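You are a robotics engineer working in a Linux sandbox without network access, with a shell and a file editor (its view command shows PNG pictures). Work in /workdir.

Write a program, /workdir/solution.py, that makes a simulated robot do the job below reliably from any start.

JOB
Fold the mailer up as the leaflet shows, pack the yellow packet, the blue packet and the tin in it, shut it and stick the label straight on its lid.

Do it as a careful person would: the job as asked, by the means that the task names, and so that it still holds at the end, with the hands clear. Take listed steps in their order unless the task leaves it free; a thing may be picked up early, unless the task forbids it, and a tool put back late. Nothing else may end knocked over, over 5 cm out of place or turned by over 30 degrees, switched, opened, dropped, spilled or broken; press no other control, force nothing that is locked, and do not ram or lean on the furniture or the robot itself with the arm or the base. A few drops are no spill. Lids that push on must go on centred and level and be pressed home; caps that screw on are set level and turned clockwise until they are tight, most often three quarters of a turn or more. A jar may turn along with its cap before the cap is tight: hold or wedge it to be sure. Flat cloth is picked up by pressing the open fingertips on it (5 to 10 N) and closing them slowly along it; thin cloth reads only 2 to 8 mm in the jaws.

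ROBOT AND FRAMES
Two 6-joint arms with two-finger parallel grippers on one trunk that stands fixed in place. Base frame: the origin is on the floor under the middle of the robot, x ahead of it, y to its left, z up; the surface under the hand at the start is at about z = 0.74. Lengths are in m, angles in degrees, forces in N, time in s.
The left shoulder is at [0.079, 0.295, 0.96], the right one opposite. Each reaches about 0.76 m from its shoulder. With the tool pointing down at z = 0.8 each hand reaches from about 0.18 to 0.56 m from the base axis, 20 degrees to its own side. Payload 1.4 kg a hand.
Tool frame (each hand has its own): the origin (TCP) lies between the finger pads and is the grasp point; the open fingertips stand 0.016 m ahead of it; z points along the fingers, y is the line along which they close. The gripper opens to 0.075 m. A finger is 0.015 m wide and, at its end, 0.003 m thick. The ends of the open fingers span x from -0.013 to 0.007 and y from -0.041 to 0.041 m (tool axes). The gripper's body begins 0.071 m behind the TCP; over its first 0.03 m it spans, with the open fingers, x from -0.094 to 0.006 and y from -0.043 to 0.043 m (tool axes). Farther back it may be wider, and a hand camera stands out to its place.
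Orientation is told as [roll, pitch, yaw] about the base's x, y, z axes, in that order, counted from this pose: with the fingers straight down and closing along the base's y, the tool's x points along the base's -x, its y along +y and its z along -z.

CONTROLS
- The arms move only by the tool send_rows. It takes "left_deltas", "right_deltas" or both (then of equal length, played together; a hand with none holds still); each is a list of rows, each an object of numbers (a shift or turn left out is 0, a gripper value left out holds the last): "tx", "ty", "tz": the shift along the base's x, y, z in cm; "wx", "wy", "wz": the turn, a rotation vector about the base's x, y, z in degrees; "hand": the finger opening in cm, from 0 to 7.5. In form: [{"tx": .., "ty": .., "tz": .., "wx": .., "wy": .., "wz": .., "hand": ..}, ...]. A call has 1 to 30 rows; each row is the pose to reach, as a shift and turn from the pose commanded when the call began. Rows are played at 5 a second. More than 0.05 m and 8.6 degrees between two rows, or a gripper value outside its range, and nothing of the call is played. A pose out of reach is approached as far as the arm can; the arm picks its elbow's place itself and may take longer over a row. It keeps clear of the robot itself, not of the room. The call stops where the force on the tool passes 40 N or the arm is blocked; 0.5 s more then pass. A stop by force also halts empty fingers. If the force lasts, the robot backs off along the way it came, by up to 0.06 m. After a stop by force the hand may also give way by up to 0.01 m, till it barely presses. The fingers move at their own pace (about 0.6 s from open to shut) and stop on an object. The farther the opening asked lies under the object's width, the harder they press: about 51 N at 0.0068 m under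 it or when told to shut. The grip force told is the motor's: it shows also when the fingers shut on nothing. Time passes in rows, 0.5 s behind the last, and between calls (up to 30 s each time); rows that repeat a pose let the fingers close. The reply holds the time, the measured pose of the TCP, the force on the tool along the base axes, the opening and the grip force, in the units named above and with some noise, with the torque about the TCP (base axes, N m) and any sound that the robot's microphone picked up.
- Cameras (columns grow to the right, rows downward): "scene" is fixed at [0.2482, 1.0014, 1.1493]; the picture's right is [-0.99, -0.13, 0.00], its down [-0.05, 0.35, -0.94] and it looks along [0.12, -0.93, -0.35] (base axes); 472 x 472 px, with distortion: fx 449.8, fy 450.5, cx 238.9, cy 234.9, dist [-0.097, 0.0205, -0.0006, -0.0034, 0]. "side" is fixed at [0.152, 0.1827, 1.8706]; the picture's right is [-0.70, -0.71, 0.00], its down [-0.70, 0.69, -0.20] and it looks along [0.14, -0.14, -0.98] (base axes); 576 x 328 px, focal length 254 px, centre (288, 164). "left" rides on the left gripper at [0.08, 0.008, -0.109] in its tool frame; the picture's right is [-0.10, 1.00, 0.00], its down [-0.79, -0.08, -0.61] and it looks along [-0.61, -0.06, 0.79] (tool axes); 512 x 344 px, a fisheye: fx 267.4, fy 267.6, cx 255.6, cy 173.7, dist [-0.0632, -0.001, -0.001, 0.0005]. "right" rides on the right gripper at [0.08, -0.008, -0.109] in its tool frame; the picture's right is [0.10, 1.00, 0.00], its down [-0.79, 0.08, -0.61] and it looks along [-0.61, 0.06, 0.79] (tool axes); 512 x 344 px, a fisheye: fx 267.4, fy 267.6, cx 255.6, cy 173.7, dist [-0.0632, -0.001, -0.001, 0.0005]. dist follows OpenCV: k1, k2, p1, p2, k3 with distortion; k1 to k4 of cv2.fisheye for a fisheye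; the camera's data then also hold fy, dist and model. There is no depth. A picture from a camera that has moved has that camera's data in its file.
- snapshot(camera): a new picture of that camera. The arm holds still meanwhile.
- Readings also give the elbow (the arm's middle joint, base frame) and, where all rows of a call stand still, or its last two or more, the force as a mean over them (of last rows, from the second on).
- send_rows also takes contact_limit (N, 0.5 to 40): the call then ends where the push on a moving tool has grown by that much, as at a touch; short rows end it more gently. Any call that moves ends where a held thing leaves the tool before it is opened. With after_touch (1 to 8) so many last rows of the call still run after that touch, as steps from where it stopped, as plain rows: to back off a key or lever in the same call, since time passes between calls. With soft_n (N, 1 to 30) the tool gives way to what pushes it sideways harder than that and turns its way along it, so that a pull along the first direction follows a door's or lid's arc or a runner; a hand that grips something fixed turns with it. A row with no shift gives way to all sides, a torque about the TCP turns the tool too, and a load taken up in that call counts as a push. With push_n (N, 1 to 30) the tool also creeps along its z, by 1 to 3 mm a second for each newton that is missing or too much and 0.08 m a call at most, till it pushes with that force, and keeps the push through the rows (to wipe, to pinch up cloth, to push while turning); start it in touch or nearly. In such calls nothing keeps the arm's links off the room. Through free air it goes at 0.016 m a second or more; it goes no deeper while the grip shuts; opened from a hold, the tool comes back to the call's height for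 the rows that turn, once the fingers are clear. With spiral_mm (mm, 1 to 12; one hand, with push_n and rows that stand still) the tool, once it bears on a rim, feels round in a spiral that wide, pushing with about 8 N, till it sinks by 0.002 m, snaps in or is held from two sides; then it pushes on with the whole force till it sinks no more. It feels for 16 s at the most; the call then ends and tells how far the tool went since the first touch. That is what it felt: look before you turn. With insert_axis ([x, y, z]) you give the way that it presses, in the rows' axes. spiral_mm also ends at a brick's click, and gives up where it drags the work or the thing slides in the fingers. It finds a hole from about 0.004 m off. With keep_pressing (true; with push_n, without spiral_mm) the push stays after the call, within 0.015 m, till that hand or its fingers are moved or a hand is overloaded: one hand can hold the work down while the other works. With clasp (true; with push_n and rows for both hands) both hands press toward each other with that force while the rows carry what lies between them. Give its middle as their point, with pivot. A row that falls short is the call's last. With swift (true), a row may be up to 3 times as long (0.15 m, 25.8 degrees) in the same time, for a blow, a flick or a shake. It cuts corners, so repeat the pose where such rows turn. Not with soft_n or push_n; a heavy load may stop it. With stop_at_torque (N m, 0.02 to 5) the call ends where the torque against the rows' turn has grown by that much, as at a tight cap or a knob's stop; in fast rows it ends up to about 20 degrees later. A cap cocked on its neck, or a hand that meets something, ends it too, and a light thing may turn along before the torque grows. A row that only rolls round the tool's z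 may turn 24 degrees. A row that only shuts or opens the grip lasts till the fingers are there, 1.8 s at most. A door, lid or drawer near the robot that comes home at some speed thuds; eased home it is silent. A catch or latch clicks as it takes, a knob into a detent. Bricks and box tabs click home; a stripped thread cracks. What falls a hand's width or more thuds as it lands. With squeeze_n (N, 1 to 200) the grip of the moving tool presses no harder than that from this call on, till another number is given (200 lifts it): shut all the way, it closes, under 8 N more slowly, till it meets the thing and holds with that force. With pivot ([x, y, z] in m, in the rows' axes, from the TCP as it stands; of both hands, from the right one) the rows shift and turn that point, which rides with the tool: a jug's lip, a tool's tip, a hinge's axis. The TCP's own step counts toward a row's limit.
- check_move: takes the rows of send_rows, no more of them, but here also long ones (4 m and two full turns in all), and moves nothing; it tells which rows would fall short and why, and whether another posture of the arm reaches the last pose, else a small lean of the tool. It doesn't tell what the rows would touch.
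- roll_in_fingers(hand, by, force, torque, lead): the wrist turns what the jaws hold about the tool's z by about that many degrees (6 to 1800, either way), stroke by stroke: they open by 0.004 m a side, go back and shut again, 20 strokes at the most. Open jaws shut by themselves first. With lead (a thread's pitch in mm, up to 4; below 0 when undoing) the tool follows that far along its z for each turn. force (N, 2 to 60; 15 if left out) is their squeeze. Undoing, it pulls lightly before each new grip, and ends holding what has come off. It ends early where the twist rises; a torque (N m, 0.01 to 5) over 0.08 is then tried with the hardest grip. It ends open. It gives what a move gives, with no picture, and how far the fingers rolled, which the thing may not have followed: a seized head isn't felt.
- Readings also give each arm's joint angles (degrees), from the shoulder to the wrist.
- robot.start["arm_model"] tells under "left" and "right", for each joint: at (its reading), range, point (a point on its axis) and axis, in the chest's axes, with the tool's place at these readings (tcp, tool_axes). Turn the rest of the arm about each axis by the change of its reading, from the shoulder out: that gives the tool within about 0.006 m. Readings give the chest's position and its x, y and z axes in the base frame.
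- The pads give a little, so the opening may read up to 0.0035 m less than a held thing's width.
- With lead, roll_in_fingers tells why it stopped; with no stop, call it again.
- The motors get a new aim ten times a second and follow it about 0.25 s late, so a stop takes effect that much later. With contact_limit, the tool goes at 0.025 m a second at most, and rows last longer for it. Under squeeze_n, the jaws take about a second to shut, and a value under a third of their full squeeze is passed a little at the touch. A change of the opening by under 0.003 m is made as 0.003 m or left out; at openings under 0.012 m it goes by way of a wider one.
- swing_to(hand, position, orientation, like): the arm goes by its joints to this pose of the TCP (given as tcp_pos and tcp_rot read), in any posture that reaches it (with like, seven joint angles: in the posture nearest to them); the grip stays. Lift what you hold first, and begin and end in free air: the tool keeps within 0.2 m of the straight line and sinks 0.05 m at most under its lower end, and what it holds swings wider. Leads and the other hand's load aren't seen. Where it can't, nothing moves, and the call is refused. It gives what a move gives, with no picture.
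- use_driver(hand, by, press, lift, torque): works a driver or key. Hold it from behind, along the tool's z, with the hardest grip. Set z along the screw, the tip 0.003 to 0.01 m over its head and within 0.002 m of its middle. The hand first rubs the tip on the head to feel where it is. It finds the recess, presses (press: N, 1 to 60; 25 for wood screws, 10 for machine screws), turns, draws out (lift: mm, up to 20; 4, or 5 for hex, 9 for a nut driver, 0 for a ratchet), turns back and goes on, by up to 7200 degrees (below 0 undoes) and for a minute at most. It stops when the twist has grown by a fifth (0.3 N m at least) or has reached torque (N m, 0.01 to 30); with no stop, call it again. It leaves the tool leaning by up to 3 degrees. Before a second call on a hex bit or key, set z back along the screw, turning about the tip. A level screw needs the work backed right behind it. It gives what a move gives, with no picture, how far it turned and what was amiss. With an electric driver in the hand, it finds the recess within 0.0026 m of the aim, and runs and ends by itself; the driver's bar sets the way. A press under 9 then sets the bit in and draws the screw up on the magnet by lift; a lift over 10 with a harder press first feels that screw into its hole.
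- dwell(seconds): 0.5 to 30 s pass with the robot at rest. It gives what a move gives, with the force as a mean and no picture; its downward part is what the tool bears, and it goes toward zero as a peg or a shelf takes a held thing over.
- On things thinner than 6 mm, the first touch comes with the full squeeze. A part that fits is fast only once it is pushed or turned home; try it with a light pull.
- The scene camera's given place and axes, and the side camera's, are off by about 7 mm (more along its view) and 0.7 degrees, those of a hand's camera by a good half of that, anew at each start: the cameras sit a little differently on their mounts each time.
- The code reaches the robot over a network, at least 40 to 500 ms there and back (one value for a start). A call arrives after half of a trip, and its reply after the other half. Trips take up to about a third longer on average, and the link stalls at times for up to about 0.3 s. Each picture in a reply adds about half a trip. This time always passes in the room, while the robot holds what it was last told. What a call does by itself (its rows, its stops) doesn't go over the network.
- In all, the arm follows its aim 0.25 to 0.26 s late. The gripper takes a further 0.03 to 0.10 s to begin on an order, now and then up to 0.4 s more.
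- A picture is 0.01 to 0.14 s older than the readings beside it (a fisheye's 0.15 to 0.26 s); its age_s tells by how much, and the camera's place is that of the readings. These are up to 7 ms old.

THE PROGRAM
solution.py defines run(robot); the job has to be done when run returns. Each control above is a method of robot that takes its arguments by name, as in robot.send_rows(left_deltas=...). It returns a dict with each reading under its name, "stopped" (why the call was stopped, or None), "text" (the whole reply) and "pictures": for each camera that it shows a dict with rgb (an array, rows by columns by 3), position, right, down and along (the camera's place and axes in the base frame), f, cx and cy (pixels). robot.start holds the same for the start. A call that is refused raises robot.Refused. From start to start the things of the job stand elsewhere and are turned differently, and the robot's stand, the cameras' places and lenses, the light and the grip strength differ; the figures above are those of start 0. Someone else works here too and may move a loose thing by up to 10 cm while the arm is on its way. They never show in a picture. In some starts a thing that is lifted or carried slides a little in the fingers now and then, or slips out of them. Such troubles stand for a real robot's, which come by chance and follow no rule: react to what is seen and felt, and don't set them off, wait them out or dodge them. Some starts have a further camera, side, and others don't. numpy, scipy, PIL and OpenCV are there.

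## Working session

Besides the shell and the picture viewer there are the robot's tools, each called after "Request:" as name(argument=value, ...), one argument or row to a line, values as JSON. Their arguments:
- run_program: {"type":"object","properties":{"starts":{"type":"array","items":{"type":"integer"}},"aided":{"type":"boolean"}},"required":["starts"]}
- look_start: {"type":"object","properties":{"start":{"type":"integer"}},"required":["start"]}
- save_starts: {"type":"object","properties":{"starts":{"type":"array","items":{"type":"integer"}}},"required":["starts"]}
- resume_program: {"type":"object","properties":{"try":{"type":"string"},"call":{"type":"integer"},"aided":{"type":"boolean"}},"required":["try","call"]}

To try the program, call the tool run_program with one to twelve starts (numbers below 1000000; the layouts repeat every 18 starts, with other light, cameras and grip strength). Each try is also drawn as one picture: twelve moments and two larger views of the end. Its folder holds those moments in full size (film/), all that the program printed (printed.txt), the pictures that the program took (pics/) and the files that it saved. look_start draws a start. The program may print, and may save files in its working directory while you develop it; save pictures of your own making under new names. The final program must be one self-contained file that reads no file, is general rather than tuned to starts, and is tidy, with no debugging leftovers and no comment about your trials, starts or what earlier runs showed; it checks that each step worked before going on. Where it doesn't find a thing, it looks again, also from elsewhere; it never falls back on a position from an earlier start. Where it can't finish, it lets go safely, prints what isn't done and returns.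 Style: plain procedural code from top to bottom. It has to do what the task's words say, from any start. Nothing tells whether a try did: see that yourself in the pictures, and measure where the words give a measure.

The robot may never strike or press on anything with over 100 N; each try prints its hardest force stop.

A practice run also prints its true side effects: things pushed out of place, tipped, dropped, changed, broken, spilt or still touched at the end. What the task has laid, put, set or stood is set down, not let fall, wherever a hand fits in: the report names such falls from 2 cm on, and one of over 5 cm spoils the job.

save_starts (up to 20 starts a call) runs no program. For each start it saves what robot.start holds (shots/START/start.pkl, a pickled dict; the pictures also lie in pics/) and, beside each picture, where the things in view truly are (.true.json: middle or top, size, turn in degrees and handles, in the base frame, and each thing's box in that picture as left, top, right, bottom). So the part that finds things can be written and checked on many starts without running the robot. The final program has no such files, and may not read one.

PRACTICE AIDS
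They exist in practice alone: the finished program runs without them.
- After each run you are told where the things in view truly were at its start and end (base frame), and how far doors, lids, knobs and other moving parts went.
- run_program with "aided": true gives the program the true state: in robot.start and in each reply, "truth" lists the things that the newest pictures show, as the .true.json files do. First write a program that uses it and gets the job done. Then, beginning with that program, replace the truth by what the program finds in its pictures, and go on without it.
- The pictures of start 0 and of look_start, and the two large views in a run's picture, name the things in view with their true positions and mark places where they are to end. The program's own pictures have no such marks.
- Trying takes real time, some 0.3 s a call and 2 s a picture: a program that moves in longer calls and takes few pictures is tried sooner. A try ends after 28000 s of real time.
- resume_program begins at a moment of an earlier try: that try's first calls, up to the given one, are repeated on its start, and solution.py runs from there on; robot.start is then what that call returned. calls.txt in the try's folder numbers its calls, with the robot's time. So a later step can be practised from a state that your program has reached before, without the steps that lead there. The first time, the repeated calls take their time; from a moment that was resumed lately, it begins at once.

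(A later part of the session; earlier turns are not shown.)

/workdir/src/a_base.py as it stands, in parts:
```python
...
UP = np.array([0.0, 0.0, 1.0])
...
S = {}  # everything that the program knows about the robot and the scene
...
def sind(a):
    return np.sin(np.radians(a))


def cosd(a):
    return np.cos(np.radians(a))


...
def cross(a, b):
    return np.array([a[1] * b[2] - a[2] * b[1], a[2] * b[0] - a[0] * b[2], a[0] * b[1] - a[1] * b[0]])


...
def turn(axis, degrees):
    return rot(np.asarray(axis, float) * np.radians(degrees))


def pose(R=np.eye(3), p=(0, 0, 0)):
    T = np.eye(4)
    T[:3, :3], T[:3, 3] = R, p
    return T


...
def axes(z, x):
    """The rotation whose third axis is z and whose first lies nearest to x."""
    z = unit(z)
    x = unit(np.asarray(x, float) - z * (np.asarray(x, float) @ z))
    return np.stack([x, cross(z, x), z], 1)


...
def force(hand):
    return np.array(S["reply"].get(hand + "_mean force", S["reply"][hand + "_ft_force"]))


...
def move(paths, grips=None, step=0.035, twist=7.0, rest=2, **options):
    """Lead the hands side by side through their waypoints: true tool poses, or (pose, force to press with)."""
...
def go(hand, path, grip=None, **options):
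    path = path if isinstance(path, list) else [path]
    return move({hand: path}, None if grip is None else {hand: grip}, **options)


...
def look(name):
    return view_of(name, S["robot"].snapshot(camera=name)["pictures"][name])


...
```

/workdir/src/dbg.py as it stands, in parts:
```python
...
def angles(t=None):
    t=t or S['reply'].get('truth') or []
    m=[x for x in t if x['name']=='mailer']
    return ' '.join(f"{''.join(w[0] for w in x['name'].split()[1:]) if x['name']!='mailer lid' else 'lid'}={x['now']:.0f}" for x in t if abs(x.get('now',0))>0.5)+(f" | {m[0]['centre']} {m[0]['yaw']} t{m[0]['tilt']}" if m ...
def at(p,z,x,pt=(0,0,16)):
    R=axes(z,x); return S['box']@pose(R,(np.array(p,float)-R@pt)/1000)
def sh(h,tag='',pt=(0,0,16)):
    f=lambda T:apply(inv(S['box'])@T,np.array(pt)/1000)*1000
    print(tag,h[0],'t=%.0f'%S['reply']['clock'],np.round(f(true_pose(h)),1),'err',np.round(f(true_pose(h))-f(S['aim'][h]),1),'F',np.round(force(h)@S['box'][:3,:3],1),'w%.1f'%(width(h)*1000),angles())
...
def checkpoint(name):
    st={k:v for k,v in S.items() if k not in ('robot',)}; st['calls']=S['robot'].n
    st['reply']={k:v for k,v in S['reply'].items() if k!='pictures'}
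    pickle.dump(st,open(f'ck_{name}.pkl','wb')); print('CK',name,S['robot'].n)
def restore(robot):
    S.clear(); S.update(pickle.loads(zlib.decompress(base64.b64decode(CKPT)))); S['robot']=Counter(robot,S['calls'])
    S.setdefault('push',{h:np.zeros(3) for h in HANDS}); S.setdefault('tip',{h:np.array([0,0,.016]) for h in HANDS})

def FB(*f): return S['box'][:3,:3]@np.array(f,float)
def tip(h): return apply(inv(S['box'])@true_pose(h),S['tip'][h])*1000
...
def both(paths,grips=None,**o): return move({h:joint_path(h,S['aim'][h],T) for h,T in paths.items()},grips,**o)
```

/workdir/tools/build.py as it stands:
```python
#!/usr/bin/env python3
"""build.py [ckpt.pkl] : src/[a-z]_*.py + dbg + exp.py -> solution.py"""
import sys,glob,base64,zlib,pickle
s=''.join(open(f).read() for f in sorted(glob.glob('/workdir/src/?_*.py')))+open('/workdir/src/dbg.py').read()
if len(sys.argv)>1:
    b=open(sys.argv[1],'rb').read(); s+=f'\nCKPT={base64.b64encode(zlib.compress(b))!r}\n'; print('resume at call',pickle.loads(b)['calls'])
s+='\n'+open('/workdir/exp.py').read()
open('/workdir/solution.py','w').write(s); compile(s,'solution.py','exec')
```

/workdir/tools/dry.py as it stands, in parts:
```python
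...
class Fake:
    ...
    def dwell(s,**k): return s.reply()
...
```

Request:
resume_program(
  try="006_start15",
  call=42,
  aided=true,
)

```text
start 15: the program ran to its end; ended at 153 s after 14 calls; force stops 0; side effects: refill is still touched; picture: runs/020_start15/film.png
truly, at the start (base frame, m): mailer middle [0.491, 0.023, 0.741], turned -130.0 degrees; packet middle [0.343, 0.178, 0.748], turned 168.0 degrees; mailer inside top [0.494, 0.021, 0.743], turned -130.0 degrees; packet middle [0.421, 0.365, 0.748], turned 127.0 degrees; tin middle [0.603, 0.302, 0.748], turned 10.0 degrees; label middle [0.566, -0.298, 0.815], turned -123.0 degrees; mailer front wall middle [0.422, 0.081, 0.741], turned to 0.0 degrees (shut 90.0, open 0.0); mailer left front ear middle [0.494, 0.166, 0.741], turned to -0.0 degrees (shut 90.0, open 0.0); mailer right front ear middle [0.351, -0.005, 0.741], turned to -0.0 degrees (shut 90.0, open 0.0); mailer right inner wall middle [0.359, -0.135, 0.741], turned to 0.0 degrees (shut 90.0, open 0.0); mailer right wall top middle [0.384, -0.105, 0.741], turned to 0.0 degrees (shut 90.0, open 0.0); mailer right outer wall middle [0.41, -0.075, 0.741], turned to -0.0 degrees (shut 90.0, open 0.0); mailer left outer wall middle [0.573, 0.121, 0.741], turned to -0.0 degrees (shut 90.0, open 0.0); mailer left wall top middle [0.598, 0.152, 0.741], turned to 0.0 degrees (shut 90.0, open 0.0); mailer left inner wall middle [0.623, 0.182, 0.741], turned to 0.0 degrees (shut 90.0, open 0.0); mailer right back ear middle [0.488, -0.119, 0.741], turned to 0.0 degrees (shut 90.0, open 0.0)
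truly, at the end (base frame, m): mailer middle [0.491, 0.023, 0.741], turned -130.0 degrees; packet middle [0.343, 0.178, 0.748], turned 168.0 degrees; mailer inside top [0.494, 0.021, 0.743], turned -130.0 degrees; packet middle [0.421, 0.365, 0.748], turned 127.0 degrees; tin middle [0.603, 0.302, 0.748], turned 10.0 degrees; label middle [0.566, -0.298, 0.815], turned -123.0 degrees; mailer front wall middle [0.422, 0.081, 0.741], turned to 0.0 degrees (shut 90.0, open 0.0); mailer right inner wall middle [0.359, -0.135, 0.742], turned to -0.3 degrees (shut 90.0, open 0.0); mailer right outer wall middle [0.41, -0.075, 0.742], turned to 0.5 degrees (shut 90.0, open 0.0); mailer back wall middle [0.561, -0.035, 0.741], turned to 0.0 degrees (shut 90.0, open 0.0); mailer right wall top middle [0.384, -0.105, 0.742], turned to -0.5 degrees (shut 90.0, open 0.0); mailer right front ear middle [0.352, -0.005, 0.742], turned to 0.0 degrees (shut 90.0, open 0.0); mailer right back ear middle [0.488, -0.119, 0.741], turned to 0.0 degrees (shut 90.0, open 0.0); mailer left outer wall middle [0.573, 0.121, 0.741], turned to 0.0 degrees (shut 90.0, open 0.0); mailer left front ear middle [0.494, 0.166, 0.742], turned to 0.0 degrees (shut 90.0, open 0.0); mailer left back ear middle [0.631, 0.052, 0.742], turned to 0.0 degrees (shut 90.0, open 0.0)
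truly, parts that move: mailer front wall turns from 90 (shut) to 0 (open) degrees: 0 at the start, 0 to 0 on the way, 0 at the end; mailer left front ear turns from 90 (shut) to 0 (open) degrees: -0 at the start, -0 to -0 on the way, 0 at the end; mailer right front ear turns from 90 (shut) to 0 (open) degrees: -0 at the start, -0 to -0 on the way, 0 at the end; mailer right inner wall turns from 90 (shut) to 0 (open) degrees: 0 at the start, -0.3 to 11 on the way, -0.3 at the end; mailer right wall top turns from 90 (shut) to 0 (open) degrees: 0 at the start, -0.5 to 11.2 on the way, -0.5 at the end; mailer right outer wall turns from 90 (shut) to 0 (open) degrees: -0 at the start, -0 to 4.7 on the way, 0.5 at the end; mailer left outer wall turns from 90 (shut) to 0 (open) degrees: -0 at the start, -0 to -0 on the way, 0 at the end; mailer left wall top turns from 90 (shut) to 0 (open) degrees: 0 at the start, 0 to 0 on the way, 0 at the end
 l t=126 [30.  -1.6  2.9] err [-0.  -1.6 -0.1] F [ 0.1 -0.6 10.9] w0.0  | [0.491, 0.023, 0.741] -130.0 t0
 r t=126 [247.5  -0.7  -1.7] err [ 1.5 -0.7 -1.7] F [-0.2  0.2  0.8] w40.0  | [0.491, 0.023, 0.741] -130.0 t0
 r t=129 [241.5   0.1  -1.3] err [-1.5  0.1  0.4] F [ 4.7 -0.6  0.7] w40.3  | [0.491, 0.023, 0.741] -130.0 t0
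CK e 47
0 0 r151   meas N 6.3 T -0.2 est N 5.0 T -0.6
3 3 r151 riw=1 rwt=1 row=2  meas N 4.2 T 1.4 est N 4.5 T 2.0
6 6 r151 riw=3 rwt=4 row=2  meas N 4.6 T 1.0 est N 4.1 T 2.5
10 10 r150 riw=6 rwt=7 row=4  meas N 5.4 T 0.9 est N 3.8 T 2.7
15 16 r149 riw=11 rwt=11 row=5  meas N 4.3 T 1.2 est N 3.8 T 2.2
20 29 r127   meas N -0.2 T 0.4 est N 0.6 T 0.9
 | [0.491, 0.023, 0.741] -130.0 t0
 | [0.491, 0.023, 0.741] -130.0 t0
CK c 56
```

```bash
cd /workdir
cat > exp.py <<'E'
def spatula(fwd,psi,phi,sigma,sgn):
    """rotation (box frame): pad of the finger at tool y=-sgn faces fwd"""
    fwd=np.array(fwd,float); R=axes(-UP,sgn*cross(fwd,-UP))   # y*sgn = fwd
    return turn(UP,sgn*psi)@R@turn((1,0,0),-sgn*phi)@turn((0,1,0),-sigma)
def run(robot):
    restore(robot); robot=S['robot']
    D=[0,sind(20),-cosd(20)]; X=[0,-1,0]
    H=lambda z:at([30,0,z],D,X)
    N=3.5; sgn=1
    pt=np.array((-7,-20*sgn,16.)); S['tip']['right']=pt/1000
    def P(x,z,o):
        R=spatula((-1,0,0),*o,sgn); return S['box']@pose(R,(np.array([x,0,z])-R@pt)/1000)
    O=[(12,15,-4),(12,15,30),(0,50,30)]
    for o in O: R=spatula((-1,0,0),*o,sgn); print(o,'a-b',np.round(R@[13,0,0],1),'z',R[:,2],'n',R[:,1]*sgn)
    both({'left':H(80),'right':P(248,80,O[0])},{'left':0,'right':0.04})
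    move({'left':[H(10)],'right':[P(248,10,O[0])]},step=0.015)
    move({'left':[H(3),(H(3),FB(0,0,-10))],'right':[P(246,0,O[0]),(P(246,0,O[0]),FB(0,0,-1))]},step=0.003); sh('right',pt=pt)
    z0=tip('right')[2]
    go('right',[(P(241,z0,O[0]),FB(-2,0,-1.5))],step=0.003)
    x0=tip('right')[0]
    go('right',[(P(x0,z0,O[0]),FB(-N,0,-1.5))],step=0.003); sh('right',pt=pt)
    for z,o in ((0,O[0]),(20,O[0]),(20,O[1]),(20,O[2])):
        go('right',[(P(x0-z*z/300,z0+z,o),FB(-N,0,0))],step=0.005); sh('right',pt=pt)
    go('right',[P(x0-15,z0+20,O[2])],step=0.005); sh('right',pt=pt)
    look('right'); checkpoint('u')
E
python3 tools/build.py runs/006_start15/ck_cal.pkl; python3 tools/dry.py v | head -3;python3 tools/dry.py
```

```text
resume at call 42
(12, 15, -4) a-b [  2.9 -12.6   0.9] z [-0.238  -0.1219 -0.9636] n [-0.9448 -0.2008  0.2588]
(12, 15, 30) a-b [  0.7 -11.4  -6.3] z [-0.3232  0.4425 -0.8365] n [-0.9448 -0.2008  0.2588]
(0, 50, 30) a-b [ -5.  -11.3  -4.2] z [-0.6634  0.5    -0.5567] n [-0.6428  0.      0.766 ]
limits: 0 [] [] {'left': 36, 'right': 5}
```

Request:
resume_program(
  try="006_start15",
  call=42,
  aided=true,
)

```text
start 15: the program ran to its end; ended at 138 s after 11 calls; force stops 0; side effects: refill is still touched; refill right inner is still touched; picture: runs/021_start15/film.png
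truly, at the start (base frame, m): mailer middle [0.491, 0.023, 0.741], turned -130.0 degrees; packet middle [0.343, 0.178, 0.748], turned 168.0 degrees; mailer inside top [0.494, 0.021, 0.743], turned -130.0 degrees; packet middle [0.421, 0.365, 0.748], turned 127.0 degrees; tin middle [0.603, 0.302, 0.748], turned 10.0 degrees; label middle [0.566, -0.298, 0.815], turned -123.0 degrees; mailer front wall middle [0.422, 0.081, 0.741], turned to 0.0 degrees (shut 90.0, open 0.0); mailer left front ear middle [0.494, 0.166, 0.741], turned to -0.0 degrees (shut 90.0, open 0.0); mailer right front ear middle [0.351, -0.005, 0.741], turned to -0.0 degrees (shut 90.0, open 0.0); mailer right inner wall middle [0.359, -0.135, 0.741], turned to 0.0 degrees (shut 90.0, open 0.0); mailer right wall top middle [0.384, -0.105, 0.741], turned to 0.0 degrees (shut 90.0, open 0.0); mailer right outer wall middle [0.41, -0.075, 0.741], turned to -0.0 degrees (shut 90.0, open 0.0); mailer left outer wall middle [0.573, 0.121, 0.741], turned to -0.0 degrees (shut 90.0, open 0.0); mailer left wall top middle [0.598, 0.152, 0.741], turned to 0.0 degrees (shut 90.0, open 0.0); mailer left inner wall middle [0.623, 0.182, 0.741], turned to 0.0 degrees (shut 90.0, open 0.0); mailer right back ear middle [0.488, -0.119, 0.741], turned to 0.0 degrees (shut 90.0, open 0.0)
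truly, at the end (base frame, m): mailer middle [0.491, 0.023, 0.741], turned -130.0 degrees; packet middle [0.343, 0.178, 0.748], turned 168.0 degrees; mailer inside top [0.494, 0.021, 0.743], turned -130.0 degrees; packet middle [0.421, 0.365, 0.748], turned 127.0 degrees; tin middle [0.603, 0.302, 0.748], turned 10.0 degrees; label middle [0.566, -0.298, 0.815], turned -123.0 degrees; mailer right inner wall middle [0.36, -0.134, 0.758], turned to 4.1 degrees (shut 90.0, open 0.0); mailer right wall top middle [0.385, -0.105, 0.749], turned to 4.4 degrees (shut 90.0, open 0.0); mailer front wall middle [0.422, 0.081, 0.742], turned to 0.0 degrees (shut 90.0, open 0.0); mailer right outer wall middle [0.41, -0.074, 0.745], turned to 5.4 degrees (shut 90.0, open 0.0); mailer back wall middle [0.561, -0.035, 0.741], turned to 0.0 degrees (shut 90.0, open 0.0); mailer right front ear middle [0.352, -0.005, 0.742], turned to 0.0 degrees (shut 90.0, open 0.0); mailer right back ear middle [0.488, -0.119, 0.741], turned to 0.0 degrees (shut 90.0, open 0.0); mailer left outer wall middle [0.573, 0.121, 0.742], turned to 0.0 degrees (shut 90.0, open 0.0); mailer left front ear middle [0.494, 0.166, 0.742], turned to 0.0 degrees (shut 90.0, open 0.0); mailer left back ear middle [0.631, 0.052, 0.742], turned to 0.0 degrees (shut 90.0, open 0.0)
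truly, parts that move: mailer front wall turns from 90 (shut) to 0 (open) degrees: 0 at the start, 0 to 0 on the way, 0 at the end; mailer left front ear turns from 90 (shut) to 0 (open) degrees: -0 at the start, -0 to -0 on the way, 0 at the end; mailer right front ear turns from 90 (shut) to 0 (open) degrees: -0 at the start, -0 to -0 on the way, 0 at the end; mailer right inner wall turns from 90 (shut) to 0 (open) degrees: 0 at the start, 0 to 4.3 on the way, 4.1 at the end; mailer right wall top turns from 90 (shut) to 0 (open) degrees: 0 at the start, 0 to 4.7 on the way, 4.4 at the end; mailer right outer wall turns from 90 (shut) to 0 (open) degrees: -0 at the start, -0 to 6.5 on the way, 5.4 at the end; mailer left outer wall turns from 90 (shut) to 0 (open) degrees: -0 at the start, -0 to -0 on the way, 0 at the end; mailer left wall top turns from 90 (shut) to 0 (open) degrees: 0 at the start, 0 to 0 on the way, 0 at the end
(12, 15, -4) a-b [  2.9 -12.6   0.9] z [-0.238  -0.1219 -0.9636] n [-0.9448 -0.2008  0.2588]
(12, 15, 30) a-b [  0.7 -11.4  -6.3] z [-0.3232  0.4425 -0.8365] n [-0.9448 -0.2008  0.2588]
(0, 50, 30) a-b [ -5.  -11.3  -4.2] z [-0.6634  0.5    -0.5567] n [-0.6428  0.      0.766 ]
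 r t=126 [248.   -1.5  -1.6] err [ 2.  -1.5 -1.6] F [ 0.5 -0.2  2.2] w40.0  | [0.491, 0.023, 0.741] -130.0 t0
 r t=128 [242.4   0.2  -1.5] err [-0.4  0.2  0.1] F [ 2.7 -0.4  0.5] w40.3  | [0.491, 0.023, 0.741] -130.0 t0
 r t=130 [241.8   0.1  -1.2] err [-0.9  0.1  0.4] F [ 3.7 -0.3 -0.4] w40.3  | [0.491, 0.023, 0.741] -130.0 t0
 r t=132 [240.4   0.1  18.5] err [-1.   0.1  0. ] F [ 4.   0.3 -1.1] w40.3 riw=4 rwt=4 row=4 | [0.491, 0.023, 0.741] -130.0 t0
 r t=134 [239.8  -0.1  19.1] err [-1.6 -0.1  0.7] F [ 2.3  0.5 -0.9] w40.3 riw=4 rwt=4 row=3 | [0.491, 0.023, 0.741] -130.0 t0
 r t=136 [236.   -0.6  23.4] err [-5.4 -0.6  5. ] F [ 1.4 -0.1  0.8] w40.0 riw=4 rwt=5 row=6 | [0.491, 0.023, 0.741] -130.0 t0
 r t=138 [232.2   1.3  15.7] err [ 4.4  1.3 -2.8] F [ 1.5  0.3 -0.5] w40.0 riw=4 rwt=4 row=5 | [0.491, 0.023, 0.741] -130.0 t0
CK u 53
```

```bash
cd /workdir
cat >> src/dbg.py <<'E'
def spatula(fwd,psi,phi,sigma,sgn):
    """rotation (box frame): pad of the finger at tool y=-sgn faces fwd"""
    fwd=np.array(fwd,float); R=axes(-UP,sgn*cross(fwd,-UP))   # y*sgn = fwd
    return turn(UP,sgn*psi)@R@turn((1,0,0),-sgn*phi)@turn((0,1,0),-sigma)
def A(): return angles().split('|')[0]
E
cat > exp.py <<'E'
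def run(robot):
    restore(robot); robot=S['robot']
    D=[0,sind(20),-cosd(20)]; X=[0,-1,0]
    H=lambda x,z:at([x,0,z],D,X)
    go('left',[H(30,3),H(30,10),H(-45,10)],step=0.01); go('left',[H(-45,3),(H(-45,3),FB(1,0,-10))],step=0.003)
    pt=np.array((0,-20,16.)); S['tip']['right']=pt/1000
    def P(a,r=125,o=(0,55,0)):
        R=spatula((-1,0,0),*o,1); return S['box']@pose(R,(np.array([90.7+r*cosd(a),0,r*sind(a)])-R@pt)/1000)
    go('right',P(8,138),step=0.005); sh('right',pt=pt)
    a0=8
    for a,back in ((25,5),(45,8),(65,15),(90,35),(115,60)):
        go('right',[P(b,138 if b<30 else 125) for b in np.arange(a0,a+1,5)],step=0.01); f=force('right')@S['box'][:3,:3]
        print(a,A(),'T %.1f'%(-f[0]*-sind(a)-f[2]*cosd(a)),np.round(tip('right')))
        go('right',[P(b,138 if b<30 else 125) for b in np.arange(a,back-1,-5)],step=0.01); print(' back',A()); a0=back
    robot.dwell(seconds=20); print(A())
    look('scene'); checkpoint('v')
E
python3 tools/build.py runs/021_start15/ck_u.pkl; python3 tools/dry.py
```

```text
resume at call 53
limits: 0 [] [] {'left': 36, 'right': 8}
```

Request:
resume_program(
  try="021_start15",
  call=53,
  aided=true,
)

```text
start 15: the program ran to its end; ended at 221 s after 17 calls; force stops 0; side effects: refill is still touched; refill right inner is still touched; picture: runs/022_start15/film.png
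truly, at the start (base frame, m): mailer middle [0.491, 0.023, 0.741], turned -130.0 degrees; packet middle [0.343, 0.178, 0.748], turned 168.0 degrees; mailer inside top [0.494, 0.021, 0.743], turned -130.0 degrees; packet middle [0.421, 0.365, 0.748], turned 127.0 degrees; tin middle [0.603, 0.302, 0.748], turned 10.0 degrees; label middle [0.566, -0.298, 0.815], turned -123.0 degrees; mailer front wall middle [0.422, 0.081, 0.741], turned to 0.0 degrees (shut 90.0, open 0.0); mailer left front ear middle [0.494, 0.166, 0.741], turned to -0.0 degrees (shut 90.0, open 0.0); mailer right front ear middle [0.351, -0.005, 0.741], turned to -0.0 degrees (shut 90.0, open 0.0); mailer right inner wall middle [0.359, -0.135, 0.741], turned to 0.0 degrees (shut 90.0, open 0.0); mailer right wall top middle [0.384, -0.105, 0.741], turned to 0.0 degrees (shut 90.0, open 0.0); mailer right outer wall middle [0.41, -0.075, 0.741], turned to -0.0 degrees (shut 90.0, open 0.0); mailer left outer wall middle [0.573, 0.121, 0.741], turned to -0.0 degrees (shut 90.0, open 0.0); mailer left wall top middle [0.598, 0.152, 0.741], turned to 0.0 degrees (shut 90.0, open 0.0); mailer left inner wall middle [0.623, 0.182, 0.741], turned to 0.0 degrees (shut 90.0, open 0.0); mailer right back ear middle [0.488, -0.119, 0.741], turned to 0.0 degrees (shut 90.0, open 0.0)
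truly, at the end (base frame, m): mailer middle [0.492, 0.024, 0.741], turned -130.0 degrees; packet middle [0.343, 0.178, 0.748], turned 168.0 degrees; mailer inside top [0.495, 0.021, 0.743], turned -130.0 degrees; packet middle [0.421, 0.365, 0.748], turned 127.0 degrees; tin middle [0.603, 0.302, 0.748], turned 10.0 degrees; label middle [0.566, -0.298, 0.815], turned -123.0 degrees; mailer right inner wall middle [0.397, -0.09, 0.842], turned to 1.5 degrees (shut 90.0, open 0.0); mailer right wall top middle [0.409, -0.076, 0.808], turned to 1.5 degrees (shut 90.0, open 0.0); mailer left outer wall middle [0.573, 0.122, 0.742], turned to 0.0 degrees (shut 90.0, open 0.0); mailer front wall middle [0.423, 0.082, 0.742], turned to 0.0 degrees (shut 90.0, open 0.0); mailer back wall middle [0.562, -0.034, 0.741], turned to 0.0 degrees (shut 90.0, open 0.0); mailer left front ear middle [0.495, 0.166, 0.742], turned to 0.1 degrees (shut 90.0, open 0.0); mailer right outer wall middle [0.422, -0.06, 0.773], turned to 59.5 degrees (shut 90.0, open 0.0); mailer left back ear middle [0.632, 0.052, 0.742], turned to 0.1 degrees (shut 90.0, open 0.0); mailer left wall top middle [0.599, 0.152, 0.742], turned to -0.0 degrees (shut 90.0, open 0.0); mailer left inner wall middle [0.624, 0.183, 0.742], turned to -0.0 degrees (shut 90.0, open 0.0)
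truly, parts that move: mailer front wall turns from 90 (shut) to 0 (open) degrees: 0 at the start, 0 to 0 on the way, 0 at the end; mailer left front ear turns from 90 (shut) to 0 (open) degrees: -0 at the start, -0 to 0.1 on the way, 0.1 at the end; mailer right front ear turns from 90 (shut) to 0 (open) degrees: -0 at the start, -0 to -0 on the way, 0 at the end; mailer right inner wall turns from 90 (shut) to 0 (open) degrees: 0 at the start, 0 to 7.5 on the way, 1.5 at the end; mailer right wall top turns from 90 (shut) to 0 (open) degrees: 0 at the start, 0 to 8.4 on the way, 1.5 at the end; mailer right outer wall turns from 90 (shut) to 0 (open) degrees: -0 at the start, -0 to 112.7 on the way, 59.5 at the end; mailer left outer wall turns from 90 (shut) to 0 (open) degrees: -0 at the start, -0 to 0.1 on the way, 0 at the end; mailer left wall top turns from 90 (shut) to 0 (open) degrees: 0 at the start, 0 to 0 on the way, -0 at the end
 r t=147 [228.9  -1.8  17. ] err [ 1.6 -1.8 -2.2] F [ 0.4 -0.8  0.2] w40.0 riw=3 rwt=4 row=7 | [0.492, 0.024, 0.741] -130.0 t0
25 riw=7 rwt=8 row=17  T 1.8 [220.  -1.  52.]
 back riw=2 rwt=2 row=6 
45 riw=8 rwt=8 row=37  T 2.0 [183.  -2.  84.]
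 back riw=1 rwt=1 row=14 
65 riw=5 rwt=6 row=58  T 1.4 [151.  -2. 108.]
 back riw=1 rwt=1 row=26 
90 riw=4 rwt=5 row=86  T 2.4 [ 93.  -0. 123.]
 back riw=1 rwt=1 row=42 
115 riw=3 rwt=3 row=113  T 2.3 [ 40.  -1. 112.]
 back riw=2 rwt=2 row=60 
riw=2 rwt=2 row=60 
CK v 70
```

```bash
cd /workdir
cat > exp.py <<'E'
def run(robot):
    restore(robot); robot=S['robot']
    D=[0,sind(20),-cosd(20)]; X=[0,-1,0]
    H=lambda x,y,z:at([x,y,z],D,X)
    go('left',[H(-45,0,3),H(-45,0,10),H(20,-110,10)],step=0.02); go('left',[H(20,-110,3),(H(20,-110,3),FB(0,0,-8))],step=0.003)
    pt=np.array((0,-20,16.)); S['tip']['right']=pt/1000
    def P(a,r=125,o=(0,55,0)):
        R=spatula((-1,0,0),*o,1); return S['box']@pose(R,(np.array([90.7+r*cosd(a),15,r*sind(a)])-R@pt)/1000)
    a0=60
    for a,back,wait in ((50,50,1),(113,50,0),(113,50,0),(113,50,30),(140,60,0),(160,70,0),(170,75,0)):
        go('right',[P(b) for b in [*np.arange(a0,a,10),a]],step=0.02)
        print(a,A(),np.round(tip('right')))
        if wait: robot.dwell(seconds=wait)
        go('right',[P(b) for b in [*np.arange(a,back,-10),back]],step=0.02); print(' back',A()); a0=back
    robot.dwell(seconds=30); print(A())
    look('scene'); checkpoint('w')
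E
python3 tools/build.py runs/022_start15/ck_v.pkl; python3 tools/dry.py
```

```text
resume at call 70
limits: 0 [] [] {'left': 65, 'right': 33}
```

Request:
resume_program(
  try="022_start15",
  call=70,
  aided=true,
)

```text
start 15: the program ran to its end; ended at 347 s after 20 calls; force stops 0; side effects: refill front is still touched; refill right inner is still touched; picture: runs/023_start15/film.png
truly, at the start (base frame, m): mailer middle [0.491, 0.023, 0.741], turned -130.0 degrees; packet middle [0.343, 0.178, 0.748], turned 168.0 degrees; mailer inside top [0.494, 0.021, 0.743], turned -130.0 degrees; packet middle [0.421, 0.365, 0.748], turned 127.0 degrees; tin middle [0.603, 0.302, 0.748], turned 10.0 degrees; label middle [0.566, -0.298, 0.815], turned -123.0 degrees; mailer front wall middle [0.422, 0.081, 0.741], turned to 0.0 degrees (shut 90.0, open 0.0); mailer left front ear middle [0.494, 0.166, 0.741], turned to -0.0 degrees (shut 90.0, open 0.0); mailer right front ear middle [0.351, -0.005, 0.741], turned to -0.0 degrees (shut 90.0, open 0.0); mailer right inner wall middle [0.359, -0.135, 0.741], turned to 0.0 degrees (shut 90.0, open 0.0); mailer right wall top middle [0.384, -0.105, 0.741], turned to 0.0 degrees (shut 90.0, open 0.0); mailer right outer wall middle [0.41, -0.075, 0.741], turned to -0.0 degrees (shut 90.0, open 0.0); mailer left outer wall middle [0.573, 0.121, 0.741], turned to -0.0 degrees (shut 90.0, open 0.0); mailer left wall top middle [0.598, 0.152, 0.741], turned to 0.0 degrees (shut 90.0, open 0.0); mailer left inner wall middle [0.623, 0.182, 0.741], turned to 0.0 degrees (shut 90.0, open 0.0); mailer right back ear middle [0.488, -0.119, 0.741], turned to 0.0 degrees (shut 90.0, open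 0.0)
truly, at the end (base frame, m): mailer middle [0.493, 0.025, 0.742], turned -129.0 degrees; packet middle [0.343, 0.178, 0.748], turned 168.0 degrees; mailer inside top [0.496, 0.023, 0.743], turned -129.0 degrees; packet middle [0.421, 0.365, 0.748], turned 127.0 degrees; tin middle [0.603, 0.302, 0.748], turned 10.0 degrees; label middle [0.566, -0.298, 0.815], turned -123.0 degrees; mailer front wall middle [0.423, 0.082, 0.741], turned to -0.0 degrees (shut 90.0, open 0.0); mailer right front ear middle [0.353, -0.005, 0.742], turned to 0.0 degrees (shut 90.0, open 0.0); mailer right wall top middle [0.462, -0.012, 0.805], turned to 20.7 degrees (shut 90.0, open 0.0); mailer right outer wall middle [0.448, -0.029, 0.772], turned to 123.1 degrees (shut 90.0, open 0.0); mailer right inner wall middle [0.483, 0.014, 0.826], turned to 3.2 degrees (shut 90.0, open 0.0); mailer left front ear middle [0.494, 0.168, 0.742], turned to 0.1 degrees (shut 90.0, open 0.0); mailer right back ear middle [0.491, -0.117, 0.742], turned to 0.0 degrees (shut 90.0, open 0.0); mailer left outer wall middle [0.573, 0.124, 0.742], turned to 0.0 degrees (shut 90.0, open 0.0); mailer back wall middle [0.563, -0.032, 0.741], turned to -0.0 degrees (shut 90.0, open 0.0); mailer left wall top middle [0.599, 0.155, 0.742], turned to -0.0 degrees (shut 90.0, open 0.0)
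truly, parts that move: mailer front wall turns from 90 (shut) to 0 (open) degrees: 0 at the start, 0 to 0.6 on the way, -0 at the end; mailer left front ear turns from 90 (shut) to 0 (open) degrees: -0 at the start, -0 to 0.1 on the way, 0.1 at the end; mailer right front ear turns from 90 (shut) to 0 (open) degrees: -0 at the start, -0 to -0 on the way, 0 at the end; mailer right inner wall turns from 90 (shut) to 0 (open) degrees: 0 at the start, 0 to 13 on the way, 3.2 at the end; mailer right wall top turns from 90 (shut) to 0 (open) degrees: 0 at the start, 0 to 36 on the way, 20.7 at the end; mailer right outer wall turns from 90 (shut) to 0 (open) degrees: -0 at the start, -0 to 141.3 on the way, 123.1 at the end; mailer left outer wall turns from 90 (shut) to 0 (open) degrees: -0 at the start, -0 to 0.1 on the way, 0 at the end; mailer left wall top turns from 90 (shut) to 0 (open) degrees: 0 at the start, 0 to 0 on the way, -0 at the end
50 riw=1 rwt=1 row=57  [173.  16.  94.]
 back riw=1 rwt=1 row=57 
113 riw=2 rwt=3 row=111  [ 43.  14. 114.]
 back riw=1 rwt=1 row=59 
113 riw=2 rwt=3 row=112  [ 43.  15. 113.]
 back riw=1 rwt=1 row=61 
113 riw=2 rwt=2 row=112  [ 43.  13. 114.]
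 back riw=1 rwt=1 row=62 
140 riw=3 rwt=4 row=138  [-5. 16. 83.]
 back rwt=4 row=131 riw=3 
160 riw=13 fw=1 rwt=34 row=141 bw=-1  [-24.  13.  44.]
 back rwt=18 row=124 riw=3 
170 riw=12 rwt=36 row=140  [-38.  11.  44.]
 back rwt=21 riw=3 row=123 
rwt=21 riw=3 row=123 
CK w 90
```

```bash
cd /workdir; ls; ls runs | tail -30; wc -l src/*.py exp.py tools/*.py
```

```text
exp.py
lib0.py
lib1.py
pics
runs
shots
solution.py
src
start0
tmp
tools
002_start0
003_start3
004_start0
004_start8
005_start8
006_start15
007_start15
008_start15
009_start15
010_start15
011_start15
012_start15
013_start15
014_start15
015_start15
016_start15
017_start3
018_start3
019_start15
020_start15
021_start15
022_start15
023_start15
  334 src/a_base.py
  198 src/b_blank.py
   52 src/dbg.py
   16 exp.py
    8 tools/build.py
   27 tools/dry.py
   62 tools/fit0.py
   22 tools/fit1.py
   30 tools/geo.py
   25 tools/layouts.py
   16 tools/sheet.py
  790 total
```

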